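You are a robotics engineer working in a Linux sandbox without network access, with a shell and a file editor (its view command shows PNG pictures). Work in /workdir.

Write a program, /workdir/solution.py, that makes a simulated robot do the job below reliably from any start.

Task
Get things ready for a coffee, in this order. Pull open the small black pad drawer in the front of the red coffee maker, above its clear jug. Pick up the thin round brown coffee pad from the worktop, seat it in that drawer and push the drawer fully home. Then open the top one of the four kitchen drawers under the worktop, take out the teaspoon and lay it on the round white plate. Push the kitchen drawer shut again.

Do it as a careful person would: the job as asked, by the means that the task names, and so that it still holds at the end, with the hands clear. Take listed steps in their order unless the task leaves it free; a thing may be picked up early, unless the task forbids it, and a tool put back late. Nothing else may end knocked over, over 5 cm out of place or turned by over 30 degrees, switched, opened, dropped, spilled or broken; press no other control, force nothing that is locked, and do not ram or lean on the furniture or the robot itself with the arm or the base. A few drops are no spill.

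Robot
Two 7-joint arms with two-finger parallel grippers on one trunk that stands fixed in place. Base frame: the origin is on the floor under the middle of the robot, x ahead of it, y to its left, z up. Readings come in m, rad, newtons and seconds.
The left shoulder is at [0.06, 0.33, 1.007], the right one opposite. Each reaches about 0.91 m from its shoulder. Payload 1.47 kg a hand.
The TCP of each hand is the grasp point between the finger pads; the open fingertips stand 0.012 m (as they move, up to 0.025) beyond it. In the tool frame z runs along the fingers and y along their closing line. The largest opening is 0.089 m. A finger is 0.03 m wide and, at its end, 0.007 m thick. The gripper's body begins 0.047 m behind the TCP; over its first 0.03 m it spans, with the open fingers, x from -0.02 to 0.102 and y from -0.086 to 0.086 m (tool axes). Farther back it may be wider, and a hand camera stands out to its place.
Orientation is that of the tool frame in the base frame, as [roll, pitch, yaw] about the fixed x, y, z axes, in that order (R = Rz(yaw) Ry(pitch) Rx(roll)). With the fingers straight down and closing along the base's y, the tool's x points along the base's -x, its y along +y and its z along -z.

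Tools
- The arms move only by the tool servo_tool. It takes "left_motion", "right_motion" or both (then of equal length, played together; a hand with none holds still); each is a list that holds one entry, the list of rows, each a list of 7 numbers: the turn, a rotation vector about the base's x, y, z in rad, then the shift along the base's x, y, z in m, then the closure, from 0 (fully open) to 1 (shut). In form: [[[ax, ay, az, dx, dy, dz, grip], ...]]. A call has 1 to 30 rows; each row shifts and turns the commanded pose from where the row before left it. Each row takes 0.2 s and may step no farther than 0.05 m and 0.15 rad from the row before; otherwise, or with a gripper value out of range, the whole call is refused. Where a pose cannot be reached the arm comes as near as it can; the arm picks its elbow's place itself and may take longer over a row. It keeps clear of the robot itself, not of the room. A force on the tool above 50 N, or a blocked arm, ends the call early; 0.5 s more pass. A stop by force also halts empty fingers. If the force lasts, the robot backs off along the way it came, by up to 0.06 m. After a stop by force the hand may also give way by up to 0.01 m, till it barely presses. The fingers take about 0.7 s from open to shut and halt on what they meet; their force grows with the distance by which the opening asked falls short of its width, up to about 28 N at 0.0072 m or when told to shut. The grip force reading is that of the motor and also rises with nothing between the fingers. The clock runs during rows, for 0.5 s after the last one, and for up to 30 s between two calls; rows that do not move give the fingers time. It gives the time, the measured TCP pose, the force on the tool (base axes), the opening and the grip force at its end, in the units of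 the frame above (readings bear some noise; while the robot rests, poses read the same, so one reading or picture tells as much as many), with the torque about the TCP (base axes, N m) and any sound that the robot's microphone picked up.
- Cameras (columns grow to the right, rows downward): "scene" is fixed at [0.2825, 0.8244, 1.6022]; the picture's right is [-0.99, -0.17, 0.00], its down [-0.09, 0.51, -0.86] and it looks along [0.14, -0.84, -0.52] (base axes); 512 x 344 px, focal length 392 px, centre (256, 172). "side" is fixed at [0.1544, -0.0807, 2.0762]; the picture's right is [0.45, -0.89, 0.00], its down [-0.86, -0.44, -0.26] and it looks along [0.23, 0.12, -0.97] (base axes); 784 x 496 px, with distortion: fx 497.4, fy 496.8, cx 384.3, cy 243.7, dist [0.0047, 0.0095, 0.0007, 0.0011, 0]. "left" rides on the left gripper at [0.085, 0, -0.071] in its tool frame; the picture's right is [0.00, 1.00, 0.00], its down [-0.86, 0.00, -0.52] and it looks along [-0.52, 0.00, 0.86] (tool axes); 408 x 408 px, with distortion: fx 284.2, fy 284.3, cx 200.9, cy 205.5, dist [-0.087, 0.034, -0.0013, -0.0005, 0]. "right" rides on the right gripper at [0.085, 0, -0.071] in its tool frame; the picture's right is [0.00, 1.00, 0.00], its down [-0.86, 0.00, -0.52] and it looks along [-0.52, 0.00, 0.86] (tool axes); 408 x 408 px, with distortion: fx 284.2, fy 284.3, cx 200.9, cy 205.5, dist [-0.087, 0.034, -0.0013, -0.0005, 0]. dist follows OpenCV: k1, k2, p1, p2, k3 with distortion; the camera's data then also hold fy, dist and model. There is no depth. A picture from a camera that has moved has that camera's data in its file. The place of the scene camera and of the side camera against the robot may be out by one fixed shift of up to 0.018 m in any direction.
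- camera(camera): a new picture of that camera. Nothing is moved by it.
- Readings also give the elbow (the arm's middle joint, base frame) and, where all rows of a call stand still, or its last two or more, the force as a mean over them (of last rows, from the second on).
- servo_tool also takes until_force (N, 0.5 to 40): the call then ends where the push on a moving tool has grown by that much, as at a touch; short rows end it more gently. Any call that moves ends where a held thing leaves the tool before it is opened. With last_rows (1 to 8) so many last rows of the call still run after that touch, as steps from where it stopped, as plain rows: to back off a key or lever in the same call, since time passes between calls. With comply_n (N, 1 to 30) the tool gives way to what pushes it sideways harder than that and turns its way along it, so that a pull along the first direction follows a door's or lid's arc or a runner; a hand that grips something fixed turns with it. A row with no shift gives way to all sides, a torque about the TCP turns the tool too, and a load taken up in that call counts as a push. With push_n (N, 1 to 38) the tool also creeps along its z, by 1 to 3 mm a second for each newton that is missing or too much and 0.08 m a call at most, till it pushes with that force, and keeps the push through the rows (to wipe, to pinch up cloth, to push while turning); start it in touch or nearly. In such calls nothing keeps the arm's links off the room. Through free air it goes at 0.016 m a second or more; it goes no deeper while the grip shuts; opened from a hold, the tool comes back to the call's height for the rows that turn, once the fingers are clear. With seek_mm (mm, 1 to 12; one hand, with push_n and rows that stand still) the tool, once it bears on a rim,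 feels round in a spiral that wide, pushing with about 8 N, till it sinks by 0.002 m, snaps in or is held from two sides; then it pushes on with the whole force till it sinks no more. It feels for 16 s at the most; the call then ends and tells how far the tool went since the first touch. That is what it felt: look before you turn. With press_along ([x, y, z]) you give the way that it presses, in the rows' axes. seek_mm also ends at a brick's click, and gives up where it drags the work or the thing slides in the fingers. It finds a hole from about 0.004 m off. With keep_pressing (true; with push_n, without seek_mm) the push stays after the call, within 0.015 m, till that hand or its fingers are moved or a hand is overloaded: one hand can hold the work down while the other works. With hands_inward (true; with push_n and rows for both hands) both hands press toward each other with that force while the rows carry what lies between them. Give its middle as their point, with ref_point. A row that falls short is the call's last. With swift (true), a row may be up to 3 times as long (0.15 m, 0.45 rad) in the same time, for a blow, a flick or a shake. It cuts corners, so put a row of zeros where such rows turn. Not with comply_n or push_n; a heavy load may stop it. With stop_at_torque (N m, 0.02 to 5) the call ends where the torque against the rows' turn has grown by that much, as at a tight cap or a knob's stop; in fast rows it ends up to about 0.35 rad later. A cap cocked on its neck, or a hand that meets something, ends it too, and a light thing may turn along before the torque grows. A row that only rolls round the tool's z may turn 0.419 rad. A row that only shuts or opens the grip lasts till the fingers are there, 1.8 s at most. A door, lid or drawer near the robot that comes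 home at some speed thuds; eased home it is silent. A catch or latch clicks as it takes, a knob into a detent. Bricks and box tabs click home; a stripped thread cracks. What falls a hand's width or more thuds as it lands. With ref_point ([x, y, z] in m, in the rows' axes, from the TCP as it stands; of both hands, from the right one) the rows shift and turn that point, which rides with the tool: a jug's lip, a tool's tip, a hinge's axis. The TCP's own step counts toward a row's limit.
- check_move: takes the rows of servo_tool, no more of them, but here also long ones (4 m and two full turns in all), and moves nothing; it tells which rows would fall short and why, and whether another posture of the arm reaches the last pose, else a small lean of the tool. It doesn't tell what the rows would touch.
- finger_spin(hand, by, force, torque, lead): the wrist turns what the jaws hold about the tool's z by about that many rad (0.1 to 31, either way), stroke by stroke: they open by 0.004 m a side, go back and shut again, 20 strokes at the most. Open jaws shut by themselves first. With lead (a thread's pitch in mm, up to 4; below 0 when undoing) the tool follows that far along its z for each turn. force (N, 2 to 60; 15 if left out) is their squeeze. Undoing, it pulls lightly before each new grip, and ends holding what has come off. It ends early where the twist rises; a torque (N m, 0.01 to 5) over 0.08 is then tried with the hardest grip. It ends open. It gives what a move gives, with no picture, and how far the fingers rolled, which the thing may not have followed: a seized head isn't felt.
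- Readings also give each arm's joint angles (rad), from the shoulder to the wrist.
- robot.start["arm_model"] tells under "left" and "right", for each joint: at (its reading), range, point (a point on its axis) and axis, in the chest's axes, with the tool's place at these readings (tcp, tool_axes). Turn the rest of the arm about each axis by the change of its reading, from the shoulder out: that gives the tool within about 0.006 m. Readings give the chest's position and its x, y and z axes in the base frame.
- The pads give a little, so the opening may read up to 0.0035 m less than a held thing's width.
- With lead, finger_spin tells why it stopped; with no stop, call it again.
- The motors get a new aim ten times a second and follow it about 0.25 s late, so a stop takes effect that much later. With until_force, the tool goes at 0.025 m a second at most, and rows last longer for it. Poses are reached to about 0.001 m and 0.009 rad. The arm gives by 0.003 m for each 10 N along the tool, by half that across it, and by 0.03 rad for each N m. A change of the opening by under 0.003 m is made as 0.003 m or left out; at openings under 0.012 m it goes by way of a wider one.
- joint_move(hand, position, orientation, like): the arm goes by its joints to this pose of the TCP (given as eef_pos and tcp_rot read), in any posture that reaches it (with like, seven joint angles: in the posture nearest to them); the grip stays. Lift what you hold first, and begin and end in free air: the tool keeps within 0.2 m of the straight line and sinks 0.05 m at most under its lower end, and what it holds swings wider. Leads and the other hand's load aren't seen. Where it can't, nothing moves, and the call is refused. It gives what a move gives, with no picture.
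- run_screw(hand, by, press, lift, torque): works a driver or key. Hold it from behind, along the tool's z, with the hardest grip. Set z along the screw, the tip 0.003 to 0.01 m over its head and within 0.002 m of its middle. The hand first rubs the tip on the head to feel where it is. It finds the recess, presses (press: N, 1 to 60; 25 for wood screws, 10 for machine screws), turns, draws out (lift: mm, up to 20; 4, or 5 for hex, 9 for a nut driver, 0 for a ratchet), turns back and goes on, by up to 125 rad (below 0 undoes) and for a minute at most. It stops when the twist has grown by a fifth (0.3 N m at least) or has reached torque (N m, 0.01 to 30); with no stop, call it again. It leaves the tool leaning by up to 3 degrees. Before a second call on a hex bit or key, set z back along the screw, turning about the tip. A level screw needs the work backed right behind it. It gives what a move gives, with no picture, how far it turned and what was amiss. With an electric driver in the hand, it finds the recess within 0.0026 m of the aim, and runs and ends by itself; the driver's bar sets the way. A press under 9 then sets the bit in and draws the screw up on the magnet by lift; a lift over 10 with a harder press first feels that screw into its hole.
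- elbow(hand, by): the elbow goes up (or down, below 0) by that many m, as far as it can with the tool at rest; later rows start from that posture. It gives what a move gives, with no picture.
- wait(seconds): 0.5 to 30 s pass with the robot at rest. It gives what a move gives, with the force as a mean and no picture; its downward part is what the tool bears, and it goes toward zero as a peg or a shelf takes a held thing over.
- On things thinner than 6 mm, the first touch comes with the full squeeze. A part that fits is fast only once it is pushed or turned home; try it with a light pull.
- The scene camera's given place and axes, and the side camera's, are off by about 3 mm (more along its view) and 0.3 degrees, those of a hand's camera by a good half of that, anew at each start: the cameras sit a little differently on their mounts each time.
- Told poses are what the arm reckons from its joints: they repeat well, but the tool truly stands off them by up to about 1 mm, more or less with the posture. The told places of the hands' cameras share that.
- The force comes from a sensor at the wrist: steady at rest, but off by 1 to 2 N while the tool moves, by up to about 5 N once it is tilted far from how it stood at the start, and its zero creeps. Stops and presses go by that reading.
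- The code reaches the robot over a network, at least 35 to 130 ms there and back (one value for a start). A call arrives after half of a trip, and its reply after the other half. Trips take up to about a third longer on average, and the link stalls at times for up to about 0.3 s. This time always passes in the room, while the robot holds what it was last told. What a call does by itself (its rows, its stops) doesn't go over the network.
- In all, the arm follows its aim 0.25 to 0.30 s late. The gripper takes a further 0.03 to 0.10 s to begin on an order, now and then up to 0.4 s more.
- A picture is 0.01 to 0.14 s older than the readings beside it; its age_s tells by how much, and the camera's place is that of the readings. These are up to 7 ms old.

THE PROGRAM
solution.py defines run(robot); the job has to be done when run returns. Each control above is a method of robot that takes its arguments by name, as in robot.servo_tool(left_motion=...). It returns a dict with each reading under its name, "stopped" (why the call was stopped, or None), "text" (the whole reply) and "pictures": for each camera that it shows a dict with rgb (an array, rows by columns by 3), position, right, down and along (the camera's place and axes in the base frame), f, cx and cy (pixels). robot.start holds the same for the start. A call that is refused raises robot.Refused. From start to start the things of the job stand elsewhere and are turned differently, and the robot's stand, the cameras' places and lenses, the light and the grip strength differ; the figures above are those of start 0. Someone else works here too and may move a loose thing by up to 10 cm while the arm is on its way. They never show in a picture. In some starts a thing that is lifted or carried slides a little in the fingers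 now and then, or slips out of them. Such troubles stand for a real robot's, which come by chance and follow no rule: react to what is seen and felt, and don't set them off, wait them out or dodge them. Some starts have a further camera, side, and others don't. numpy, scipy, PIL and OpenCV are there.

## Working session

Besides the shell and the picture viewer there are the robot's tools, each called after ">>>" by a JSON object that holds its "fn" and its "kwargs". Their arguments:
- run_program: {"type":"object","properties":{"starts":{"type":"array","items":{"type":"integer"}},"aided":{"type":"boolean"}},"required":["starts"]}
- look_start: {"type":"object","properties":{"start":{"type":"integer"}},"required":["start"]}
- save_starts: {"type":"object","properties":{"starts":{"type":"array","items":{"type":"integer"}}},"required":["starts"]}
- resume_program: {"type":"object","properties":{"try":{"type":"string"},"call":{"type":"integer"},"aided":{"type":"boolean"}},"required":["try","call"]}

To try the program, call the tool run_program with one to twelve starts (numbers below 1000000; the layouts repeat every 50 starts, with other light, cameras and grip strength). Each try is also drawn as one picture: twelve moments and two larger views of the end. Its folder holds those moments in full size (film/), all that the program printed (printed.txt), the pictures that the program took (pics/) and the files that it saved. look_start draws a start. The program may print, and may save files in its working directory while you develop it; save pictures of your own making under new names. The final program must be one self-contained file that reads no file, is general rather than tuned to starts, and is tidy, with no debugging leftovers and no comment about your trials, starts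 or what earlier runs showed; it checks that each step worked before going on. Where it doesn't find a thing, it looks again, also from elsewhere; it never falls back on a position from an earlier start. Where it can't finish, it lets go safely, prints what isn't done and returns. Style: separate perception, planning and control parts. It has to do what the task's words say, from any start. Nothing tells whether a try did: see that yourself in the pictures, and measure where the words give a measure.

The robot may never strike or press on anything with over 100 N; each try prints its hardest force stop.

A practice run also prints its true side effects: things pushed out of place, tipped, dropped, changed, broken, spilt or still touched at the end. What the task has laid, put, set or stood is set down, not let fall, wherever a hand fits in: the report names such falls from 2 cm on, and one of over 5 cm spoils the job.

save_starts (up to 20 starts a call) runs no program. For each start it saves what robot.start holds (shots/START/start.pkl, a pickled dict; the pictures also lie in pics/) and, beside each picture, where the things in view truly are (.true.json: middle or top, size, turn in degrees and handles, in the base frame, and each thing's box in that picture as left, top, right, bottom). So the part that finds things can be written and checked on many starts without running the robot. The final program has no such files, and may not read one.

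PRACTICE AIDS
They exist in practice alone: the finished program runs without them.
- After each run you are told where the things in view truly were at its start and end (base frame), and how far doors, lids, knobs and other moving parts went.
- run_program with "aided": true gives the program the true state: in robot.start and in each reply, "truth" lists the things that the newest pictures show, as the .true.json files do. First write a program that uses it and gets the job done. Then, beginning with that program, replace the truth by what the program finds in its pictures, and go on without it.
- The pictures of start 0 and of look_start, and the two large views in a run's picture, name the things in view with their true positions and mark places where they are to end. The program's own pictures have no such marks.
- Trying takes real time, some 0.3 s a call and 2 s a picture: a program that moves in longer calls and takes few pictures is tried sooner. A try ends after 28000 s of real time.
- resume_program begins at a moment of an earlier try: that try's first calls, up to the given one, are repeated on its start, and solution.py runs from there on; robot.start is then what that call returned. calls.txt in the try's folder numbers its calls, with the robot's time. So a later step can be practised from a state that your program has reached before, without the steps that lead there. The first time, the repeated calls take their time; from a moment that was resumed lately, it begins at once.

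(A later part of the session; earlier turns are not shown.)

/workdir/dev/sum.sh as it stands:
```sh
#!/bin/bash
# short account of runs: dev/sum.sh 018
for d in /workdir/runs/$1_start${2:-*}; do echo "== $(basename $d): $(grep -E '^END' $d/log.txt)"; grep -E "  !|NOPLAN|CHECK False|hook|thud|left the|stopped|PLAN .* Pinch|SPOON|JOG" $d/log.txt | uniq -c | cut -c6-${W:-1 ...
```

```bash
cd /workdir; cat src/d_planning.py src/d_spoon.py; dev/sum.sh 031
```

```text
# ======================================================================================
# Planning: postures and paths that are in reach and keep clear
# ======================================================================================

class Chain:
    """Kinematics of one arm, for many postures at once."""

    def __init__(self, start, hand):
        model = start["arm_model"][hand]
        chest, axes = np.array(start["chest position"]), np.array(start["chest axes"])
        self.rest = np.array(model["at"])
        self.points = np.array(model["point"]) @ axes + chest
        self.axes = np.array(model["axis"]) @ axes
        self.axes /= np.linalg.norm(self.axes, axis=1, keepdims=True)
        self.tool = Pose(np.array(model["tcp"]) @ axes + chest, (np.array(model["tool_axes"]) @ axes).T)
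        self.shoulder = self.points[0]
        self.skew = np.cross(np.eye(3)[None], self.axes[:, None])
        self.low, self.high = np.array(model["range"]).T
        self.high[3], self.low[5], self.high[5] = 2.85, -1.25, 2.7  # folded further, the arm meets itself

    def forward(self, postures):
        """Tool poses, and the points and axes of the joints."""
        angles = (postures - self.rest)[..., None, None]
        turns = np.eye(3) + np.sin(angles) * self.skew + (1 - np.cos(angles)) * (self.skew @ self.skew)
        rotation, shift = np.broadcast_to(np.eye(3), turns.shape[:-3] + (3, 3)), 0.0
        points, axes = [], []
        for joint in range(7):
            points.append(rotation @ self.points[joint] + shift)
            axes.append(rotation @ self.axes[joint])
            rotation = rotation @ turns[..., joint, :, :]
            shift = points[-1] - rotation @ self.points[joint]
        tool = Pose(rotation @ self.tool.position + shift, rotation @ self.tool.axes)
        return tool, np.stack(points, -2), np.stack(axes, -2)

    def solve(self, goals, postures, rounds):
        """Move the joints by the least amount towards the goals, as the arm's own servo does."""
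        for done in range(rounds + 1):
            tool, points, axes = self.forward(postures)
            twist = Rotation.from_matrix(goals.axes @ tool.axes.swapaxes(-1, -2)).as_rotvec()
            error = np.concatenate([goals.position - tool.position, 0.3 * twist], -1)
            if done == rounds:
                return postures, np.linalg.norm(error, axis=-1)
            jacobian = np.concatenate([np.cross(axes, tool.position[:, None] - points), 0.3 * axes], -1)
            gram = jacobian.swapaxes(-1, -2) @ jacobian + 1e-4 * np.eye(6)
            step = (jacobian @ np.linalg.solve(gram, error[..., None]))[..., 0]
            step *= np.minimum(1, 0.4 / (np.abs(step).max(-1, keepdims=True) + 1e-9))
            postures = np.clip(postures + step, self.low, self.high)

    def seeds(self, target, count, generator):
        """Assorted postures with the elbow high that face the target."""
        seeds = generator.normal([0, -0.1, 0, 1.7, 0, 1.2, 0], [0.6, 0.4, 0.7, 0.4, 0.8, 0.6, 0], (count, 7))
        seeds[:, 0] += bearing(target - self.shoulder) * np.sign(self.axes[0, 2])
        seeds[:, 6] = np.linspace(-2.6, 2.6, count)
        return np.clip(seeds, self.low, self.high)

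    def balls(self, postures, width):
        """Middles and radii of balls that cover the hand and the moving links."""
        tool, points, _ = self.forward(postures)
        hand = hand_balls(width)
        shoulder, elbow, wrist = points[..., 0, :], points[..., 3, :], points[..., 5, :]
        links = [wrist, 0.75 * wrist + 0.25 * elbow, 0.5 * (wrist + elbow), 0.25 * wrist + 0.75 * elbow,
                 elbow, 0.7 * elbow + 0.3 * shoulder]
        return (np.concatenate([tool.carry(hand[:, :3]), np.stack(links, -2)], -2),
                np.concatenate([hand[:, 3], [0.085, 0.075, 0.08, 0.09, 0.10, 0.085]]))

    def column(self, radius):
        return Box(Frame(self.shoulder, 0.0), (-radius, -radius, -0.27), (radius, radius, radius - 0.01))


@dataclass
class Option:
    """One way to do a step: tool poses to pass in straight lines, and what speaks against it."""
    hand: str
    poses: list
    width: float
    penalty: float = 0.0
    notes: dict = field(default_factory=dict)


class Planner:
    """Ranks options, and finds joint routes to their first poses."""
    SEEDS = 9
    COMFORT = 0.03
    LINKS = 6  # the last balls are those of the links, the others the hand's

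    def __init__(self, start):
        self.chains = {hand: Chain(start, hand) for hand in HANDS}
        self.generator = np.random.default_rng(0)
        self.parked = {}

    def bearing_from(self, hand, point):
        return bearing(point - self.chains[hand].shoulder)

    def clearances(self, hand, postures, width, boxes, joints):
        """Free distance of each ball of the arm from the boxes, the stand and the other arm."""
        middles, radii = self.chains[hand].balls(postures, width)
        other = other_than(hand)
        free = distances(middles, [*boxes, *STAND, self.chains[hand].column(0.06), self.chains[other].column(0.095)])
        others, sizes = self.chains[other].balls(joints[other], FULL_OPENING)
        for middle, size in zip(others, sizes):
            if size > 0.03:
                free = np.minimum(free, np.linalg.norm(middles - middle, axis=-1) - size - 0.02)
        free = np.minimum(free, np.linalg.norm(middles - others[:-self.LINKS].mean(0), axis=-1) - 0.13)
        return free - radii

    def rate(self, options, boxes, joints, from_here=False):
        """(cost, option, first posture) for every workable posture of one hand's options."""
        hand, chain = options[0].hand, self.chains[options[0].hand]
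        seeds = joints[hand][None]
        if not from_here:
            seeds = np.vstack([seeds, chain.seeds(options[0].poses[0].position, self.SEEDS, self.generator)])
        which = np.repeat(np.arange(len(options)), len(seeds))
        positions = np.array([[pose.position for pose in option.poses] for option in options])
        axes = np.array([[pose.axes for pose in option.poses] for option in options])
        postures, error = chain.solve(Pose(positions[which, 0], axes[which, 0]), np.tile(seeds, (len(options), 1)), 30)
        which, path = which[error < 5e-4], postures[error < 5e-4, None]
        for leg in range(positions.shape[1] - 1):
            shifts = positions[:, leg + 1] - positions[:, leg]
            twists = Rotation.from_matrix(axes[:, leg + 1] @ axes[:, leg].swapaxes(-1, -2)).as_rotvec()
            steps = 1 + int(max(np.linalg.norm(shifts, axis=1).max() / 0.025, np.linalg.norm(twists, axis=1).max() / 0.1))
            for share in np.linspace(0, 1, steps + 1)[1:]:
                if not len(which):
                    return []
                goals = Pose((positions[:, leg] + share * shifts)[which],
                             (Rotation.from_rotvec(share * twists).as_matrix() @ axes[:, leg])[which])
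                postures, error = chain.solve(goals, path[:, -1], 3)
                smooth = (error < 1e-3) & (np.abs(postures - path[:, -1]).max(1) < 0.35)
                which, path = which[smooth], np.concatenate([path, postures[:, None]], 1)[smooth]
        if not len(which):
            return []
        slack = np.minimum(path - chain.low, chain.high - path).min(1)
        free = self.clearances(hand, path, options[0].width, boxes, joints).min(1)
        travel = np.abs(path[:, 0] - joints[hand]) @ [1, 1, 0.7, 0.7, 0.4, 0.4, 0.25]
        tightness = np.square(np.maximum(0, 1 - free / self.COMFORT))
        cost = (3.0 * tightness[:, :-self.LINKS].max(1) + 3.0 * tightness[:, -self.LINKS:].sum(1)
                + 3.0 * np.square(np.maximum(0, 1 - slack / 0.4)).sum(1)
                + 3.0 * np.square(np.maximum(0, 1 - path[:, :, 3].min(1) / 0.9))
                + 0.25 * travel + 0.2 * np.abs(path[:, :, 2]).max(1))
        workable = (slack.min(1) > 0.08) & (free.min(1) > 0.002) & (path[:, :, 3].min(1) > 0.45)
        return [(cost[i] + options[which[i]].penalty, options[which[i]], path[i, 0]) for i in np.flatnonzero(workable)]

    def route(self, hand, goal, width, boxes, joints, roundabout=False):
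        """Postures that lead to the goal posture on a clear way, or None."""
        chain, start = self.chains[hand], joints[hand]
        wanted = np.minimum(self.clearances(hand, np.array([start, goal]), width, boxes, joints).min(0) - 0.005, 0.035)

        def clear(starts, goals):
            shares = np.linspace(0, 1, 25)[:, None, None]
            free = self.clearances(hand, starts + shares * (goals - starts), width, boxes, joints)
            return (free >= wanted).all(axis=(0, 2))

        if not roundabout and clear(start[None], goal[None])[0]:
            return [goal]
        for spread in (0.25, 0.5, 0.9)[roundabout:]:
            shares = self.generator.uniform(0, 1, (150, 7))
            vias = start + shares * (goal - start) + self.generator.normal(0, spread, (150, 7))
            vias = np.clip(vias, chain.low + 0.2, chain.high - 0.2)
            vias = vias[clear(start[None], vias)]
            vias = vias[clear(vias, goal[None])]
            if len(vias):
                lengths = np.linalg.norm(vias - start, axis=1) + np.linalg.norm(vias - goal, axis=1)
                return [vias[np.argmin(lengths)], goal]
        return None

    def ranked(self, options, boxes, joints, from_here=False):
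        """(option, first posture) for all that works, the best first. An idle arm counts as parked."""
        rated = []
        for hand, count in sorted({(option.hand, len(option.poses)) for option in options}):
            alike = [option for option in options if (option.hand, len(option.poses)) == (hand, count)]
            rated += self.rate(alike, boxes, {**joints, **self.parked, hand: joints[hand]}, from_here)
        return [entry[1:] for entry in sorted(rated, key=lambda entry: entry[0])]

    def holds(self, sketches, joints, count):
        """The holds of the best sketches that are in reach, each once."""
        return list(dict.fromkeys(option.notes["hold"] for option, _ in self.ranked(sketches, [], joints)))[:count]


SPOON_OPENING = 0.026
CARRY_HEIGHT = 0.045
SPOON_OUTLINE = np.array([(-0.066, 0, 0.01), (-0.02, 0, 0.01), (0.047, 0.012, 0.01), (0.047, -0.012, 0.01), (0.066, 0, 0.01)])
TIGHTEST, EASY, ROOMY = 0.003, 0.009, 0.02  # clearances of the hand


def hand_clearance(poses, balls, boxes):
    return (distances(poses.carry(balls[:, :3]), boxes) - balls[:, 3]).min(-1)


def cramp(clearance):
    """The penalty for having no more room than that."""
    return 3 * np.square(np.maximum(0, 1 - clearance / ROOMY)) + 10 * np.square(np.maximum(0, 1 - clearance / EASY))


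def stacked(poses):
    return Pose(np.array([pose.position for pose in poses]), np.array([pose.axes for pose in poses]))


def way_out(scene, pose, balls):
    """Poses from one in the drawer up to the carrying height, on the clearest way; or None.

    The hand rises level by level, and between levels may shift across the gap and turn."""
    first = pose.backed(0.016 / -pose.axes[2, 2])
    rise = max(0.001, scene.kitchen.origin[2] + CARRY_HEIGHT - first.carry(balls[:FINGERTIP_BALLS, :3])[:, 2].min())
    rises = np.linspace(0, rise, 2 + int(rise / 0.015))
    shifts, turns = np.arange(-44, 13) * 0.005, rad(np.arange(-9, 10) * 10)
    axes = np.array([first.turned(angle).axes for angle in turns])
    effort = 0.012 * np.arange(-6, 7)[:, None] ** 2 + 0.24 * np.arange(-1, 2) ** 2
    boxes, costs = scene.obstacles(), []
    for level in rises:
        if costs:
            before = ndimage.grey_erosion(costs[-1], structure=-effort, mode="constant", cval=np.inf)
        else:
            before = np.where((shifts[:, None] == 0) & (turns == 0), 0.0, np.inf)
        cells = np.nonzero(np.isfinite(before))
        free = hand_clearance(Pose(first.position + level * UP + shifts[cells[0], None] * scene.kitchen.inward,
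                                   axes[cells[1]]), balls, boxes)
        before[cells] += np.where(free > TIGHTEST, cramp(free), np.inf)
        if not np.isfinite(before).any():
            return None
        costs.append(before)
    way, cell = [], np.unravel_index(costs[-1].argmin(), costs[-1].shape)
    for index in reversed(range(len(rises))):
        way.append(first.shifted(rises[index] * UP + shifts[cell[0]] * scene.kitchen.inward).turned(turns[cell[1]]))
        around = np.pad(costs[index - 1], ((6, 6), (1, 1)), constant_values=np.inf)[cell[0]:cell[0] + 13, cell[1]:cell[1] + 3]
        cell = np.add(cell, np.unravel_index((around + effort).argmin(), effort.shape)) - (6, 1)
    return [pose] + way[::-1]


def rest_of(way, pose):
    """The poses of a rising or falling way that still lie ahead of this pose."""
    sign = np.sign(way[-1].position[2] - way[0].position[2])
    return [ahead for ahead in way[:-1] if sign * (ahead.position[2] - pose.position[2]) > 0.003] + way[-1:]


class Pinch(namedtuple("Pinch", "along lean side roll twist")):
    """A hold on the spoon: so far from its middle, leaning along it and to its side.

    With a twist, the closing fingers first turn the spoon by that much."""

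    def held(self, spoon):
        """Where the spoon lies once the fingers have shut on it."""
        return Frame(spoon.to_base((self.along, 0, 0)), spoon.heading + self.twist).moved((-self.along, 0, 0))

    def pose(self, held):
        axes = Rotation.from_rotvec(self.side * held.inward).as_matrix() @ tool_axes(held.heading, self.lean, self.roll)
        ahead = 0.6 * FINGER_HALF_WIDTH * np.cos(self.lean) * np.clip(self.lean / rad(25), -1, 1)
        tips = (self.along + ahead, 0.005 * np.tan(self.side), lowest_corner(axes, SPOON_OPENING))
        return tips_at(held.to_base(tips), axes, SPOON_OPENING)

    def penalty(self):
        return 30 * abs(self.along + 0.012) + abs(self.lean) + 3 * abs(self.side) + 4 * abs(self.twist)


PLAIN_PINCHES = [Pinch(along, lean, 0.0, roll, 0.0)
                 for along, lean, roll in product((-0.012, -0.028, 0.005), rad([0, -15, 15, -30, 30]), rad([0, 180]))]
AWKWARD_PINCHES = [Pinch(*values) for values in product((-0.012, -0.028, 0.005), rad(np.arange(-40, 41, 10)),
                                                        rad(np.arange(-16, 17, 8)), rad([0, 180]), rad(np.arange(-24, 25, 12)))]


def pinch_sketches(scene, spoon, plate, pinches, least):
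    """Pinches that the hand has room for, each with a rough way to the plate to judge the reach by."""
    poses = [pinch.pose(pinch.held(spoon)) for pinch in pinches]
    free = hand_clearance(stacked(poses), hand_balls(SPOON_OPENING), scene.obstacles())
    penalties = np.array([pinch.penalty() for pinch in pinches]) + cramp(free)
    options = []
    for index in [index for index in np.argsort(penalties) if free[index] > least][:60]:
        for hand, swing in product(HANDS, rad([-75, 0, 75])):
            laid = pinches[index].pose(Frame(plate, spoon.heading + swing))
            options.append(Option(hand, [poses[index], poses[index].shifted(0.2 * UP), laid], SPOON_OPENING,
                                  penalties[index], dict(hold=pinches[index])))
    return options


def carrying_options(scene, spoon, pinch, plate):
    """Go in to the pinch and out again, and carry the spoon to the plate, never over the floor."""
    held = pinch.held(spoon)
    hold = pinch.pose(held)
    outline = (held.to_base(SPOON_OUTLINE) - hold.position) @ hold.axes
    balls = hand_balls(SPOON_OPENING)
    if scene.in_drawer(spoon):
        way = way_out(scene, hold, np.vstack([balls, np.column_stack([outline, np.zeros(len(outline))])]))
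    else:
        way = [hold.shifted(rise * UP) for rise in (0, 0.025, CARRY_HEIGHT)]
    if way is None:
        return []
    top, options = way[-1], []
    penalty = pinch.penalty() + cramp(hand_clearance(stacked(way), balls, scene.obstacles()).min())
    edge = scene.handle.to_local(top.position)
    if edge[0] < 0:
        edge[:2] = -0.01, np.clip(scene.handle.to_local(plate)[1], 0.08 - TRAY_HALF_WIDTH, TRAY_HALF_WIDTH - 0.08)
    for hand, swing in product(HANDS, rad(np.arange(-120, 121, 20))):
        heading = held.heading + hold.gap_to(top)[1][2] + swing
        laid = pinch.pose(Frame(plate, heading))
        carry = [Pose(scene.handle.to_base(edge), top.turned(swing / 2).axes), Pose(np.append(laid.position[:2], top.position[2]), laid.axes)]
        options.append(Option(hand, way[::-1] + way[1:] + carry + [laid], SPOON_OPENING, penalty + 0.3 * abs(swing),
                              dict(hold=pinch, way=way, carry=carry, heading=heading)))
    return options


== 031_start1: END [] cpu 42
 1   SPOON err ([5, 0, -9], 4) spoon [55, -55, -28] yaw -20 tilt 0 out 190
 1   JOG 95 out 190
 1 CHECK False
 1   SPOON err ([4, 1, -9], -4) spoon [-21, -59, -28] yaw -18 tilt 18 out 190
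 1   JOG 19 out 191
 1 CHECK False
 1   SPOON err ([1, -3, -9], -2) spoon [-44, -59, -28] yaw -17 tilt 18 out 191
 1   PLAN right Pinch [-0.028, 0.175, -0.14, 0.0, 0.419] 7.31 free 5 cpu 37
== 031_start23: END [] cpu 38
 1   SPOON err ([2, 1, -5], -1) spoon [-81, -77, -32] yaw -125 tilt 18 out 422
 1   PLAN right Pinch [-0.012, -0.262, 0.0, 3.142, 0.0] 0.26 free 32 cpu 32
== 031_start3: END [] cpu 38
 1   SPOON err ([0, 1, -10], -177) spoon [75, -144, -27] yaw -109 tilt 13 out 245
 1   JOG 138 out 245
 1 CHECK False
 1   SPOON err ([0, 3, -10], 0) spoon [-27, -132, -27] yaw -130 tilt 13 out 245
 1   JOG 39 out 245
 1 CHECK False
 1   SPOON err ([0, 3, -10], -2) spoon [-40, -127, -27] yaw -132 tilt 18 out 245
 1   PLAN right Pinch [-0.012, -0.524, 0.0, 3.142, 0.0] 1.78 free 8 cpu 31
== 031_start4: END [] cpu 41
 1   SPOON err ([1, 0, -7], 0) spoon [-49, -30, -30] yaw 110 tilt 0 out 191
 1   JOG -14 out 189
 1 CHECK False
 1   SPOON err ([2, 0, -7], 2) spoon [-29, -30, -30] yaw 110 tilt 13 out 189
 1   PLAN right Pinch [-0.012, -0.698, -0.14, 0.0, 0.0] 5.89 free 4 cpu 34
```

```bash
cd /workdir; cat src/c_perception.py
```

```text
# ======================================================================================
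# Perception: finding things in pictures
# ======================================================================================

class View:
    """A picture with the geometry of its camera. A hand's camera has part of it hidden by that hand."""

    def __init__(self, picture, tool=None, width=None):
        self.colour = np.log(picture["rgb"].astype(np.float32) + 6)
        self.eye = np.array(picture["position"], float)
        self.axes = np.array([picture["right"], picture["down"], picture["along"]], float)
        self.focal = np.array([picture["f"], picture.get("fy", picture["f"])], float)
        self.centre = np.array([picture["cx"], picture["cy"]], float)
        self.distortion = np.array(picture.get("dist", np.zeros(5)), float)
        self.open = np.zeros(self.colour.shape[:2], np.uint8)
        self.open[2:-2, 2:-2] = 1
        if tool is not None:
            for part in hand_in_view(width):
                self.paint(self.open, tool.carry(part), 0)

    def project(self, points):
        local = (points - self.eye) @ self.axes.T
        x, y = np.moveaxis(local[..., :2] / np.maximum(local[..., 2:], 1e-3), -1, 0)
        k1, k2, p1, p2, k3 = self.distortion
        square = np.minimum(x * x + y * y, 2.0)
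        scale = 1 + square * (k1 + square * (k2 + square * k3)) + 2 * np.clip(p1 * y + p2 * x, -0.1, 0.1)
        return np.stack([x * scale + p2 * square, y * scale + p1 * square], -1) * self.focal + self.centre

    def on_level(self, pixels, height):
        """The points at that height which the pixels show."""
        matrix = np.array([[self.focal[0], 0, self.centre[0]], [0, self.focal[1], self.centre[1]], [0, 0, 1]])
        flat = cv2.undistortPoints(np.reshape(pixels, (-1, 1, 2)).astype(float), matrix, self.distortion)[:, 0]
        rays = np.column_stack([flat, np.ones(len(flat))]) @ self.axes
        return self.eye + rays * (height - self.eye[2]) / np.minimum(rays[:, 2:], -1e-3)

    def paint(self, mask, points, value):
        """Fill what the convex body with these corners covers."""
        corners = np.round(16 * np.clip(self.project(points), -20000, 20000)).astype(np.int32)
        cv2.fillConvexPoly(mask, cv2.convexHull(corners), value, shift=4)

    def within(self, points):
        """The same view, but with only that in sight which the convex body with these corners covers."""
        part, covered = copy(self), np.zeros_like(self.open)
        self.paint(covered, points, 1)
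        part.open = self.open * covered
        return part

    def read(self, image, points):
        """An image's values where the points appear, and whether they are in sight."""
        pixels = np.clip(self.project(points), -9, 9999).astype(np.float32).reshape(-1, points.shape[-2], 2)
        values = cv2.remap(image.astype(np.float32, copy=False), pixels, None, cv2.INTER_LINEAR, borderMode=cv2.BORDER_REPLICATE)
        seen = cv2.remap(self.open, pixels, None, cv2.INTER_NEAREST) > 0
        return values.reshape(points.shape[:-1] + image.shape[2:]), seen.reshape(points.shape[:-1])

    @property
    def brightness(self):
        return self.colour.mean(axis=2)

    @property
    def warmth(self):
        return self.colour[..., 0] - self.colour[..., 2]

    @property
    def redness(self):
        return self.colour[..., 0] - self.colour[..., 1]


def grid(frame, xs, ys):
    """Points of a frame's level plane; rows go along x, columns along y."""
    return frame.to_base(np.stack(np.meshgrid(xs, ys, [0.0], indexing="ij"), -1)[:, :, 0])


def blur(image, spread):
    return cv2.GaussianBlur(np.asarray(image, np.float32), (0, 0), spread)


def find_worktop(pairs):
    """The worktop's front edge, or None, from pairs of views that were taken a short way apart.

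    Its speckles look alike in both views only when they are taken to lie at the right height."""
    def sweep(first, second):
        pixels = np.stack(np.meshgrid(*map(np.arange, first.open.shape[::-1])), -1)
        rays = first.on_level(pixels, first.eye[2] - 1).reshape(*first.open.shape, 3) - first.eye
        one, two = (blur(view.brightness, 0.7) - blur(view.brightness, 2.0) for view in (first, second))
        one, two = (np.clip(detail / np.sqrt(blur(detail ** 2, 2.0) + 1e-5), -2, 2) for detail in (one, two))
        for height in heights:
            other, seen = second.read(two, first.eye + rays * (first.eye[2] - height))
            yield ((blur(one * other, 4.0) / np.sqrt(blur(one ** 2, 4.0) * blur(other ** 2, 4.0) + 1e-3)) * seen * first.open)[::3, ::3]

    heights = np.arange(0.7, 1.1, 0.005)
    volumes = [np.array(list(sweep(*pair))) for pair in pairs]
    support = sum(np.maximum(volume - 0.4, 0).sum(axis=(1, 2)) for volume in volumes)
    level = np.argmax(support)
    height = np.average(heights, weights=np.maximum(support - 0.6 * support[level], 0) * (np.abs(heights - heights[level]) < 0.02))
    points = []
    for (first, _), volume in zip(pairs, volumes):
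        level_here = (volume[level] > 0.5) & (np.abs(volume.argmax(0) - level) <= 2)
        level_here = ndimage.binary_opening(level_here, np.ones((5, 5)))
        points.append(first.on_level(3 * np.argwhere(level_here)[:, ::-1], height) if level_here.any() else np.zeros((0, 3)))
    points = np.vstack(points)
    if len(points) < 500:
        return None
    edges = []
    for heading in rad(np.arange(-90, 90.1, 0.5)):
        counts, bins = np.histogram(points @ towards(heading), np.arange(0, 1.2, 0.004))
        before = np.concatenate([[0], np.cumsum(counts)])
        step = before[10:] - 3 * before[:-10]
        edges.append((step.max(), bins[step.argmax()], heading))
    _, distance, heading = max(edges)
    return Frame(distance * towards(heading) + height * UP, heading)


def climb(score, steps):
    """The offsets, each of about the size of its step, at which the score is highest; and that score."""
    simplex = np.vstack([np.zeros(len(steps)), np.diag(steps)])
    best = optimize.minimize(lambda offsets: -score(offsets), simplex[0], method="Nelder-Mead",
                             options=dict(initial_simplex=simplex, xatol=1e-4, fatol=1e-5))
    return best.x, -best.fun


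def across(view, line):
    """Unit vectors that cross a line (second last axis) squarely as the view shows it."""
    vectors = np.cross(np.gradient(line, axis=-2), line - view.eye)
    return vectors / np.linalg.norm(vectors, axis=-1, keepdims=True)


def refine_edge(views, kitchen):
    """Move the worktop's edge to where its grey face meets the cream of the units below."""
    views = [view for view in views if kitchen.to_local(view.eye)[0] < -0.08]
    if not views:
        return kitchen
    images = [blur(view.warmth + 0.3 * view.brightness, 0.8) for view in views]
    kitchen = kitchen.moved((0, np.mean([kitchen.to_local(view.eye)[1] for view in views]), 0))
    line = np.linspace((0, -0.7, -WORKTOP_THICKNESS), (0, 0.7, -WORKTOP_THICKNESS), 140)

    def frame(inward, swing):
        return Frame(kitchen.to_base((inward, 0, 0)), kitchen.heading + swing)

    def score(offsets):
        points, total = frame(*offsets).to_base(line), 0.0
        for view, image in zip(views, images):
            step = across(view, points) * np.linalg.norm(points - view.eye, axis=1, keepdims=True) * 1.5 / view.focal[0]
            (under, over), seen = view.read(image, np.array([points + step, points - step]))
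            total += np.sum(np.clip(under - over, -0.25, 0.25) * seen.all(0))
        return total

    kitchen = frame(*max(product(np.arange(-0.02, 0.03, 0.002), rad(np.arange(-2, 2.1, 0.4))), key=score))
    return frame(*climb(score, (0.001, 0.002))[0])


def handle_contrast(view, image, lines):
    """How much darker and greyer than their surroundings handles with these middle lines are."""
    offsets = BAR_RADIUS * across(view, lines)
    (left, inner_left, inner_right, right), seen = view.read(image, np.array([lines + share * offsets for share in (-1.5, -0.6, 0.6, 1.5)]))
    contrast = np.clip(left - inner_left, -0.4, 0.4) + np.clip(right - inner_right, -0.4, 0.4)
    return np.mean((contrast - 0.5 * np.minimum(np.abs(left - right), 0.8)) * seen.all(0), axis=-1)


def handle_images(views):
    return [blur(view.brightness + view.warmth, 0.6) for view in views]


def find_handle(views, kitchen):
    """The top one of the four handles that stand in a column under the worktop, or None."""
    places = np.array([(x, y, -BAR_DEPTH) for x in (-0.008, -0.004, 0, 0.004) for y in np.arange(-1.0, 1.0, 0.004)])
    column = HANDLE_LINE - DRAWER_PITCH * np.arange(4)[:, None, None] * UP
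    lines = kitchen.to_base(places[:, None, None] + column)
    scores = [handle_contrast(view, image, lines).mean(1).reshape(4, -1).max(0) for view, image in zip(views, handle_images(views))]
    score = np.max(scores, axis=0)
    return kitchen.moved((0, places[score.argmax(), 1], -BAR_DEPTH)) if score.max() > 0.11 else None


def refine_handle(views, handle):
    """The handle's place from near views, or None if they do not show it there."""
    images = handle_images(views)

    def score(offsets):
        return sum(handle_contrast(view, image, handle.to_base(HANDLE_LINE + np.asarray(offsets)[..., None, :])) for view, image in zip(views, images))

    trials = np.array(list(product(np.arange(-0.016, 0.0161, 0.002), repeat=3)))
    handle = handle.moved(trials[score(trials).argmax()])
    offsets, best = climb(score, (0.001, 0.001, 0.001))
    return handle.moved(offsets) if best > 0.1 * len(views) else None


def find_drawer(views, handle):
    """The handle's place somewhere along the drawer's runner, or None."""
    outs = np.arange(0, DRAWER_TRAVEL, 0.003)
    lines = handle.to_base(HANDLE_LINE - outs[:, None, None] * (1, 0, 0))
    score = sum(handle_contrast(view, image, lines) for view, image in zip(views, handle_images(views)))
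    return refine_handle(views, handle.moved((-outs[score.argmax()], 0, 0)))


def outline(view, corners):
    """Points along the outline that a convex body shows, and steps of one pixel outward from them."""
    pixels = view.project(corners).astype(np.float32)
    hull = cv2.convexHull(pixels, returnPoints=False)[:, 0]
    hull = np.append(hull, hull[0])
    way = np.append(0, np.cumsum(np.linalg.norm(np.diff(pixels[hull], axis=0), axis=1)))
    places = np.linspace(0, way[-1], int(np.clip(way[-1] / 5, 24, 200)))
    points = np.column_stack([np.interp(places, way, coordinate) for coordinate in corners[hull].T])
    steps = across(view, points) * ((points - view.eye) @ view.axes[2] / view.focal[0])[:, None]
    return points, steps * np.sign(np.sum(steps * (points - corners.mean(0))))


def fit_outline(views, images, bodies, frame, freedom, spreads):
    """Move a frame till the outlines of its convex bodies lie where the images fall from 1 to 0.

    freedom holds the rows of (x, y, z, heading) along which it may move; spreads are the
    blurs in pixels, from coarse to fine. Also gives the share of the outline that is borne out."""
    def moved(offsets):
        change = np.asarray(offsets) @ freedom
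        return Frame(frame.to_base(change[:3]), frame.heading + change[3])

    def falls(offsets):
        there, found = moved(offsets), []
        for view, image, probe in zip(views, blurred, probes):
            (inside, outside), seen = view.read(image, there.to_base(probe))
            found.append((inside - outside)[seen.all(0)])
        return np.concatenate(found)

    for spread in spreads:
        blurred, probes = [blur(image, spread) for image in images], []
        for view in views:
            points, steps = map(np.vstack, zip(*(outline(view, frame.to_base(body)) for body in bodies)))
            probes.append(frame.to_local(np.array([points - 1.5 * spread * steps, points + 1.5 * spread * steps])))
        frame = moved(climb(lambda offsets: np.clip(falls(offsets), -0.2, 1).sum(), np.full(len(freedom), 0.002 * spread))[0])
    return frame, falls(np.zeros(len(freedom)))


SLIDING = np.eye(4)[:2]
FREE = np.diag([1.0, 1.0, 1.0, 6.0])


def red_image(view):
    red, green = np.exp(view.colour[..., 0]), np.exp(view.colour[..., 1] + np.median(view.redness))
    plain = view.redness - np.median(view.redness) > 0.9
    return np.clip((red - green) / (np.median((red - green)[plain]) if plain.sum() > 50 else 100), 0, 1.2)


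def find_maker(views, kitchen):
    """The coffee maker: the place on the worktop where its build covers red in all views. Or None."""
    places = grid(kitchen, np.arange(0.06, 0.5, 0.015), np.arange(-1.0, 1.0, 0.015)).reshape(-1, 3)
    inside = np.vstack([0.75 * body[::3] + 0.25 * body.mean(0) for body in MAKER_BODIES])
    images, fits = [red_image(view) for view in views], []
    for heading in kitchen.heading + rad([0, -20, 20, -40, 40]):
        points = places[:, None] + inside @ turn("z", heading).T
        cover = sum(np.mean((red - 0.5) * seen, axis=1) for red, seen in (view.read(image > 0.5, points) for view, image in zip(views, images)))
        if cover.max() > 0.2:
            fits.append(fit_outline(views, images, MAKER_BODIES, Frame(places[cover.argmax()], heading), FREE[[0, 1, 3]], (6, 3)))
    return max(fits, key=lambda fit: fit[1].sum())[0] if fits else None


def refine_maker(views, maker):
    """The coffee maker's place from near views, or None if they do not show it there."""
    maker, found = fit_outline(views, [red_image(view) for view in views], MAKER_BODIES, maker, FREE, (10, 5, 2, 1))
    return maker if np.sum(found > 0.3) > 50 * len(views) and np.mean(found > 0.3) > 0.3 else None


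def dark_image(view):
    return np.clip(1.7 - 2.2 * np.exp(view.colour.max(axis=2) - np.median(view.brightness)), 0, 1) * (red_image(view) < 0.2)


def find_basket(view, maker):
    """The frame of the black pad drawer, somewhere along its runner, or None."""
    dark, free = dark_image(view), view.open.copy()
    view.paint(free, maker.to_base(MAKER_BODIES[1]), 0)
    evidence = (np.maximum(dark, brown_image(view)) - 0.6) * free
    fits = []
    for out in np.arange(0, BASKET_TRAVEL + 0.005, 0.002):
        covered = np.zeros_like(free)
        for body in BASKET_BODIES:
            view.paint(covered, maker.moved((-out, 0, 0)).to_base(body), 1)
        fits.append((np.sum(evidence * covered), np.sum(free * covered), out))
    score, area, out = max(fits)
    if score < 0.05 * area or area < 300:
        return None
    basket = maker.moved((-out, 0, 0))
    return basket if out < 0.06 else fit_outline([view], [dark], BASKET_BODIES, basket, SLIDING, (2, 1))[0]


def find_disc(view, image, radius, frame, spans):
    """The middle of the circle in the frame's level round which the image falls most, and by how much.

    spans are the ranges of x and y to search. Rim that is out of sight counts against a circle."""
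    step = min(0.003, radius / 20)
    points = grid(frame, *(np.arange(low - radius, high + radius, step) for low, high in spans))
    values, seen = view.read(image, points)
    seen = ndimage.binary_erosion(seen, iterations=2)
    slopes = -4 * np.array(np.gradient(blur(values, 1.0))) * seen
    slopes /= np.maximum(1, np.hypot(*slopes))
    offsets = np.mgrid[-1 - int(radius / step):2 + int(radius / step), -1 - int(radius / step):2 + int(radius / step)]
    lengths = np.maximum(np.hypot(*offsets), 1)
    ring = np.maximum(0, 1.5 - np.abs(lengths - radius / step))
    ring /= ring.sum()
    fall = sum(cv2.filter2D(slope, -1, ring * offset / lengths, borderType=cv2.BORDER_CONSTANT) for slope, offset in zip(slopes, offsets))
    fall /= 0.3 + 0.7 * cv2.filter2D(seen.astype(np.float32), -1, ring, borderType=cv2.BORDER_CONSTANT)
    return points[np.unravel_index(fall.argmax(), fall.shape)], fall.max()


def brown_image(view):
    warmth, redness, brightness = (blur(image, 0.7) - np.median(image) for image in (view.warmth, view.redness, view.brightness))
    return (np.clip(warmth / 0.4, 0, 1) * np.clip(redness / 0.04 - 1, 0, 1) * np.clip((0.42 - redness) / 0.08, 0, 1)
            * np.clip((warmth - 1.4 * redness) / 0.04, 0, 1) * (brightness > -1.25))


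def find_pad(view, support, spans, least):
    """The point under the middle of the pad that lies on the level of the support, or None."""
    image = brown_image(view)
    middle, fall = find_disc(view, image, PAD_RADIUS, support.moved((0, 0, PAD_THICKNESS / 2)), spans)
    if fall < least:
        return None
    return fit_outline([view], [image], [PAD_BODY], Frame(middle - PAD_THICKNESS / 2 * UP, 0.0), SLIDING, (2, 1))[0].origin


def white_image(view):
    return np.min(view.colour - np.median(view.colour, axis=(0, 1)), axis=2) / 0.4


def clutter(view, pad, heading):
    """How much of the ground beside the pad, across that heading, is taken by white or red things."""
    ground = np.array(list(product((-0.016, 0, 0.016), (-0.058, -0.05, -0.042, 0.042, 0.05, 0.058), (0.01,))))
    taken, seen = view.read((blur(white_image(view), 2) > 0.6) | (red_image(view) > 0.5), Frame(pad, heading).to_base(ground))
    return float(np.mean(taken * seen))


def find_plate(view, worktop, spans, least):
    """The point on the worktop under the middle of the white plate, or None."""
    image = white_image(view)
    middle, fall = find_disc(view, image, PLATE_RADIUS, worktop.moved((0, 0, PLATE_RIM)), spans)
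    if fall < least:
        return None
    return fit_outline([view], [image], [PLATE_BODY], Frame(middle - PLATE_RIM * UP, 0.0), SLIDING, (2, 1))[0].origin


def spoon_outline():
    """Points all round the spoon's edge."""
    side = SPOON * (1, -1, 1)
    corners = np.vstack([SPOON, side[-2::-1]])
    way = np.append(0, np.cumsum(np.linalg.norm(np.diff(corners, axis=0), axis=1)))
    return np.column_stack([np.interp(np.arange(0, way[-1], 0.0025), way, coordinate) for coordinate in corners.T])


def in_sight(view, points, screens):
    seen = view.read(view.open, points)[1]
    for screen in screens:
        seen &= ~screen.hides(view.eye, points, 0.004)
    return seen


def mean_under(image, weights):
    return cv2.filter2D(image.astype(np.float32), -1, weights / weights.sum(), borderType=cv2.BORDER_CONSTANT)


def match_spoon(view, support, spans, screens):
    """The place and heading at which the spoon's shape covers most that stands out from the support."""
    step, reach = 0.0015, 65
    points = grid(support.moved((0, 0, 0.007)), *(np.arange(low, high, step) for low, high in spans))
    seen = in_sight(view, points, screens)
    if seen.sum() < 200:
        return None
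    nearest = tuple(ndimage.distance_transform_edt(~seen, return_distances=False, return_indices=True))
    values = view.read(blur(view.brightness, 0.6), points)[0][nearest]
    ground = cv2.medianBlur(np.clip(44 * values, 0, 255).astype(np.uint8), 35) / 44
    contrast = np.abs(values - ground) + 2.0 * np.hypot(*np.gradient(values - blur(values, 3)))
    grain = blur(cv2.medianBlur(np.clip(255 * contrast, 0, 255).astype(np.uint8), 45), 5) / 255
    evidence = np.clip((contrast - 1.5 * grain) / (0.2 + grain), 0, 1) * seen
    best = None
    for heading in rad(np.arange(0, 360, 4)):
        x, y = np.tensordot(turn("z", -heading)[:2, :2], step * np.mgrid[-reach:reach + 1, -reach:reach + 1], 1)
        beyond = np.maximum(np.abs(y) - np.interp(x, SPOON[:, 0], SPOON[:, 1]), np.abs(x) - SPOON[-1, 0])
        inside = np.clip(1 - beyond / step, 0, 1)
        handle, bowl = (mean_under(evidence - 0.25 * seen, inside * part) for part in (x < 0.024, x >= 0.024))
        beside = mean_under(evidence, (beyond > 0.004) & (beyond < 0.012))
        onward = np.maximum(*(mean_under(evidence, (np.abs(y) < 0.004) & (np.abs(x - end) < 0.01)) for end in (-0.087, 0.087)))
        scores = 0.3 * handle + 0.4 * bowl + 0.3 * np.minimum(handle, bowl) - 0.7 * beside - 0.3 * onward
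        if best is None or scores.max() > best[0]:
            best = scores.max(), Frame(points[np.unravel_index(scores.argmax(), scores.shape)] - 0.007 * UP, support.heading + heading)
    return best


def fit_spoon(view, spoon, screens):
    """Move the spoon a little, till its outline lies along edges."""
    line = spoon_outline()
    points = spoon.to_base(line)
    steps = across(view, points) * ((points - view.eye) @ view.axes[2] / view.focal[0])[:, None]
    seen, image = in_sight(view, points, screens), blur(view.brightness, 0.7)

    def score(offsets):
        offsets = np.asarray(offsets)[..., None, :]
        there = spoon.to_base(line + offsets * (1, 1, 0) + offsets[..., 2:] * np.cross(UP, line) / 0.06)
        (one, two), _ = view.read(image, np.array([there - steps, there + steps]))
        return np.sum(np.minimum(np.abs(one - two) / 0.2, 1) * seen, axis=-1) / max(seen.sum(), 1)

    trials = np.array(list(product(np.arange(-4, 5) * 0.0015, np.arange(-5, 6) * 0.0008, np.arange(-4, 5) * 0.001)))
    first = trials[np.argmax(score(trials) - 8 * np.linalg.norm(trials, axis=1))]
    x, y, swing = first + climb(lambda offsets: score(first + offsets), np.full(3, 0.0005))[0]
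    return Frame(spoon.to_base((x, y, 0)), spoon.heading + swing / 0.06)


def find_spoon(views, support, spans, screens, least):
    """The frame of the spoon that lies on the level of the support, from the best of the views; or None."""
    matches = [(match, view) for view in views if (match := match_spoon(view, support, spans, screens))]
    (score, spoon), view = max(matches, key=lambda entry: entry[0][0], default=((0, None), None))
    return fit_spoon(view, spoon, screens) if score >= least else None
```

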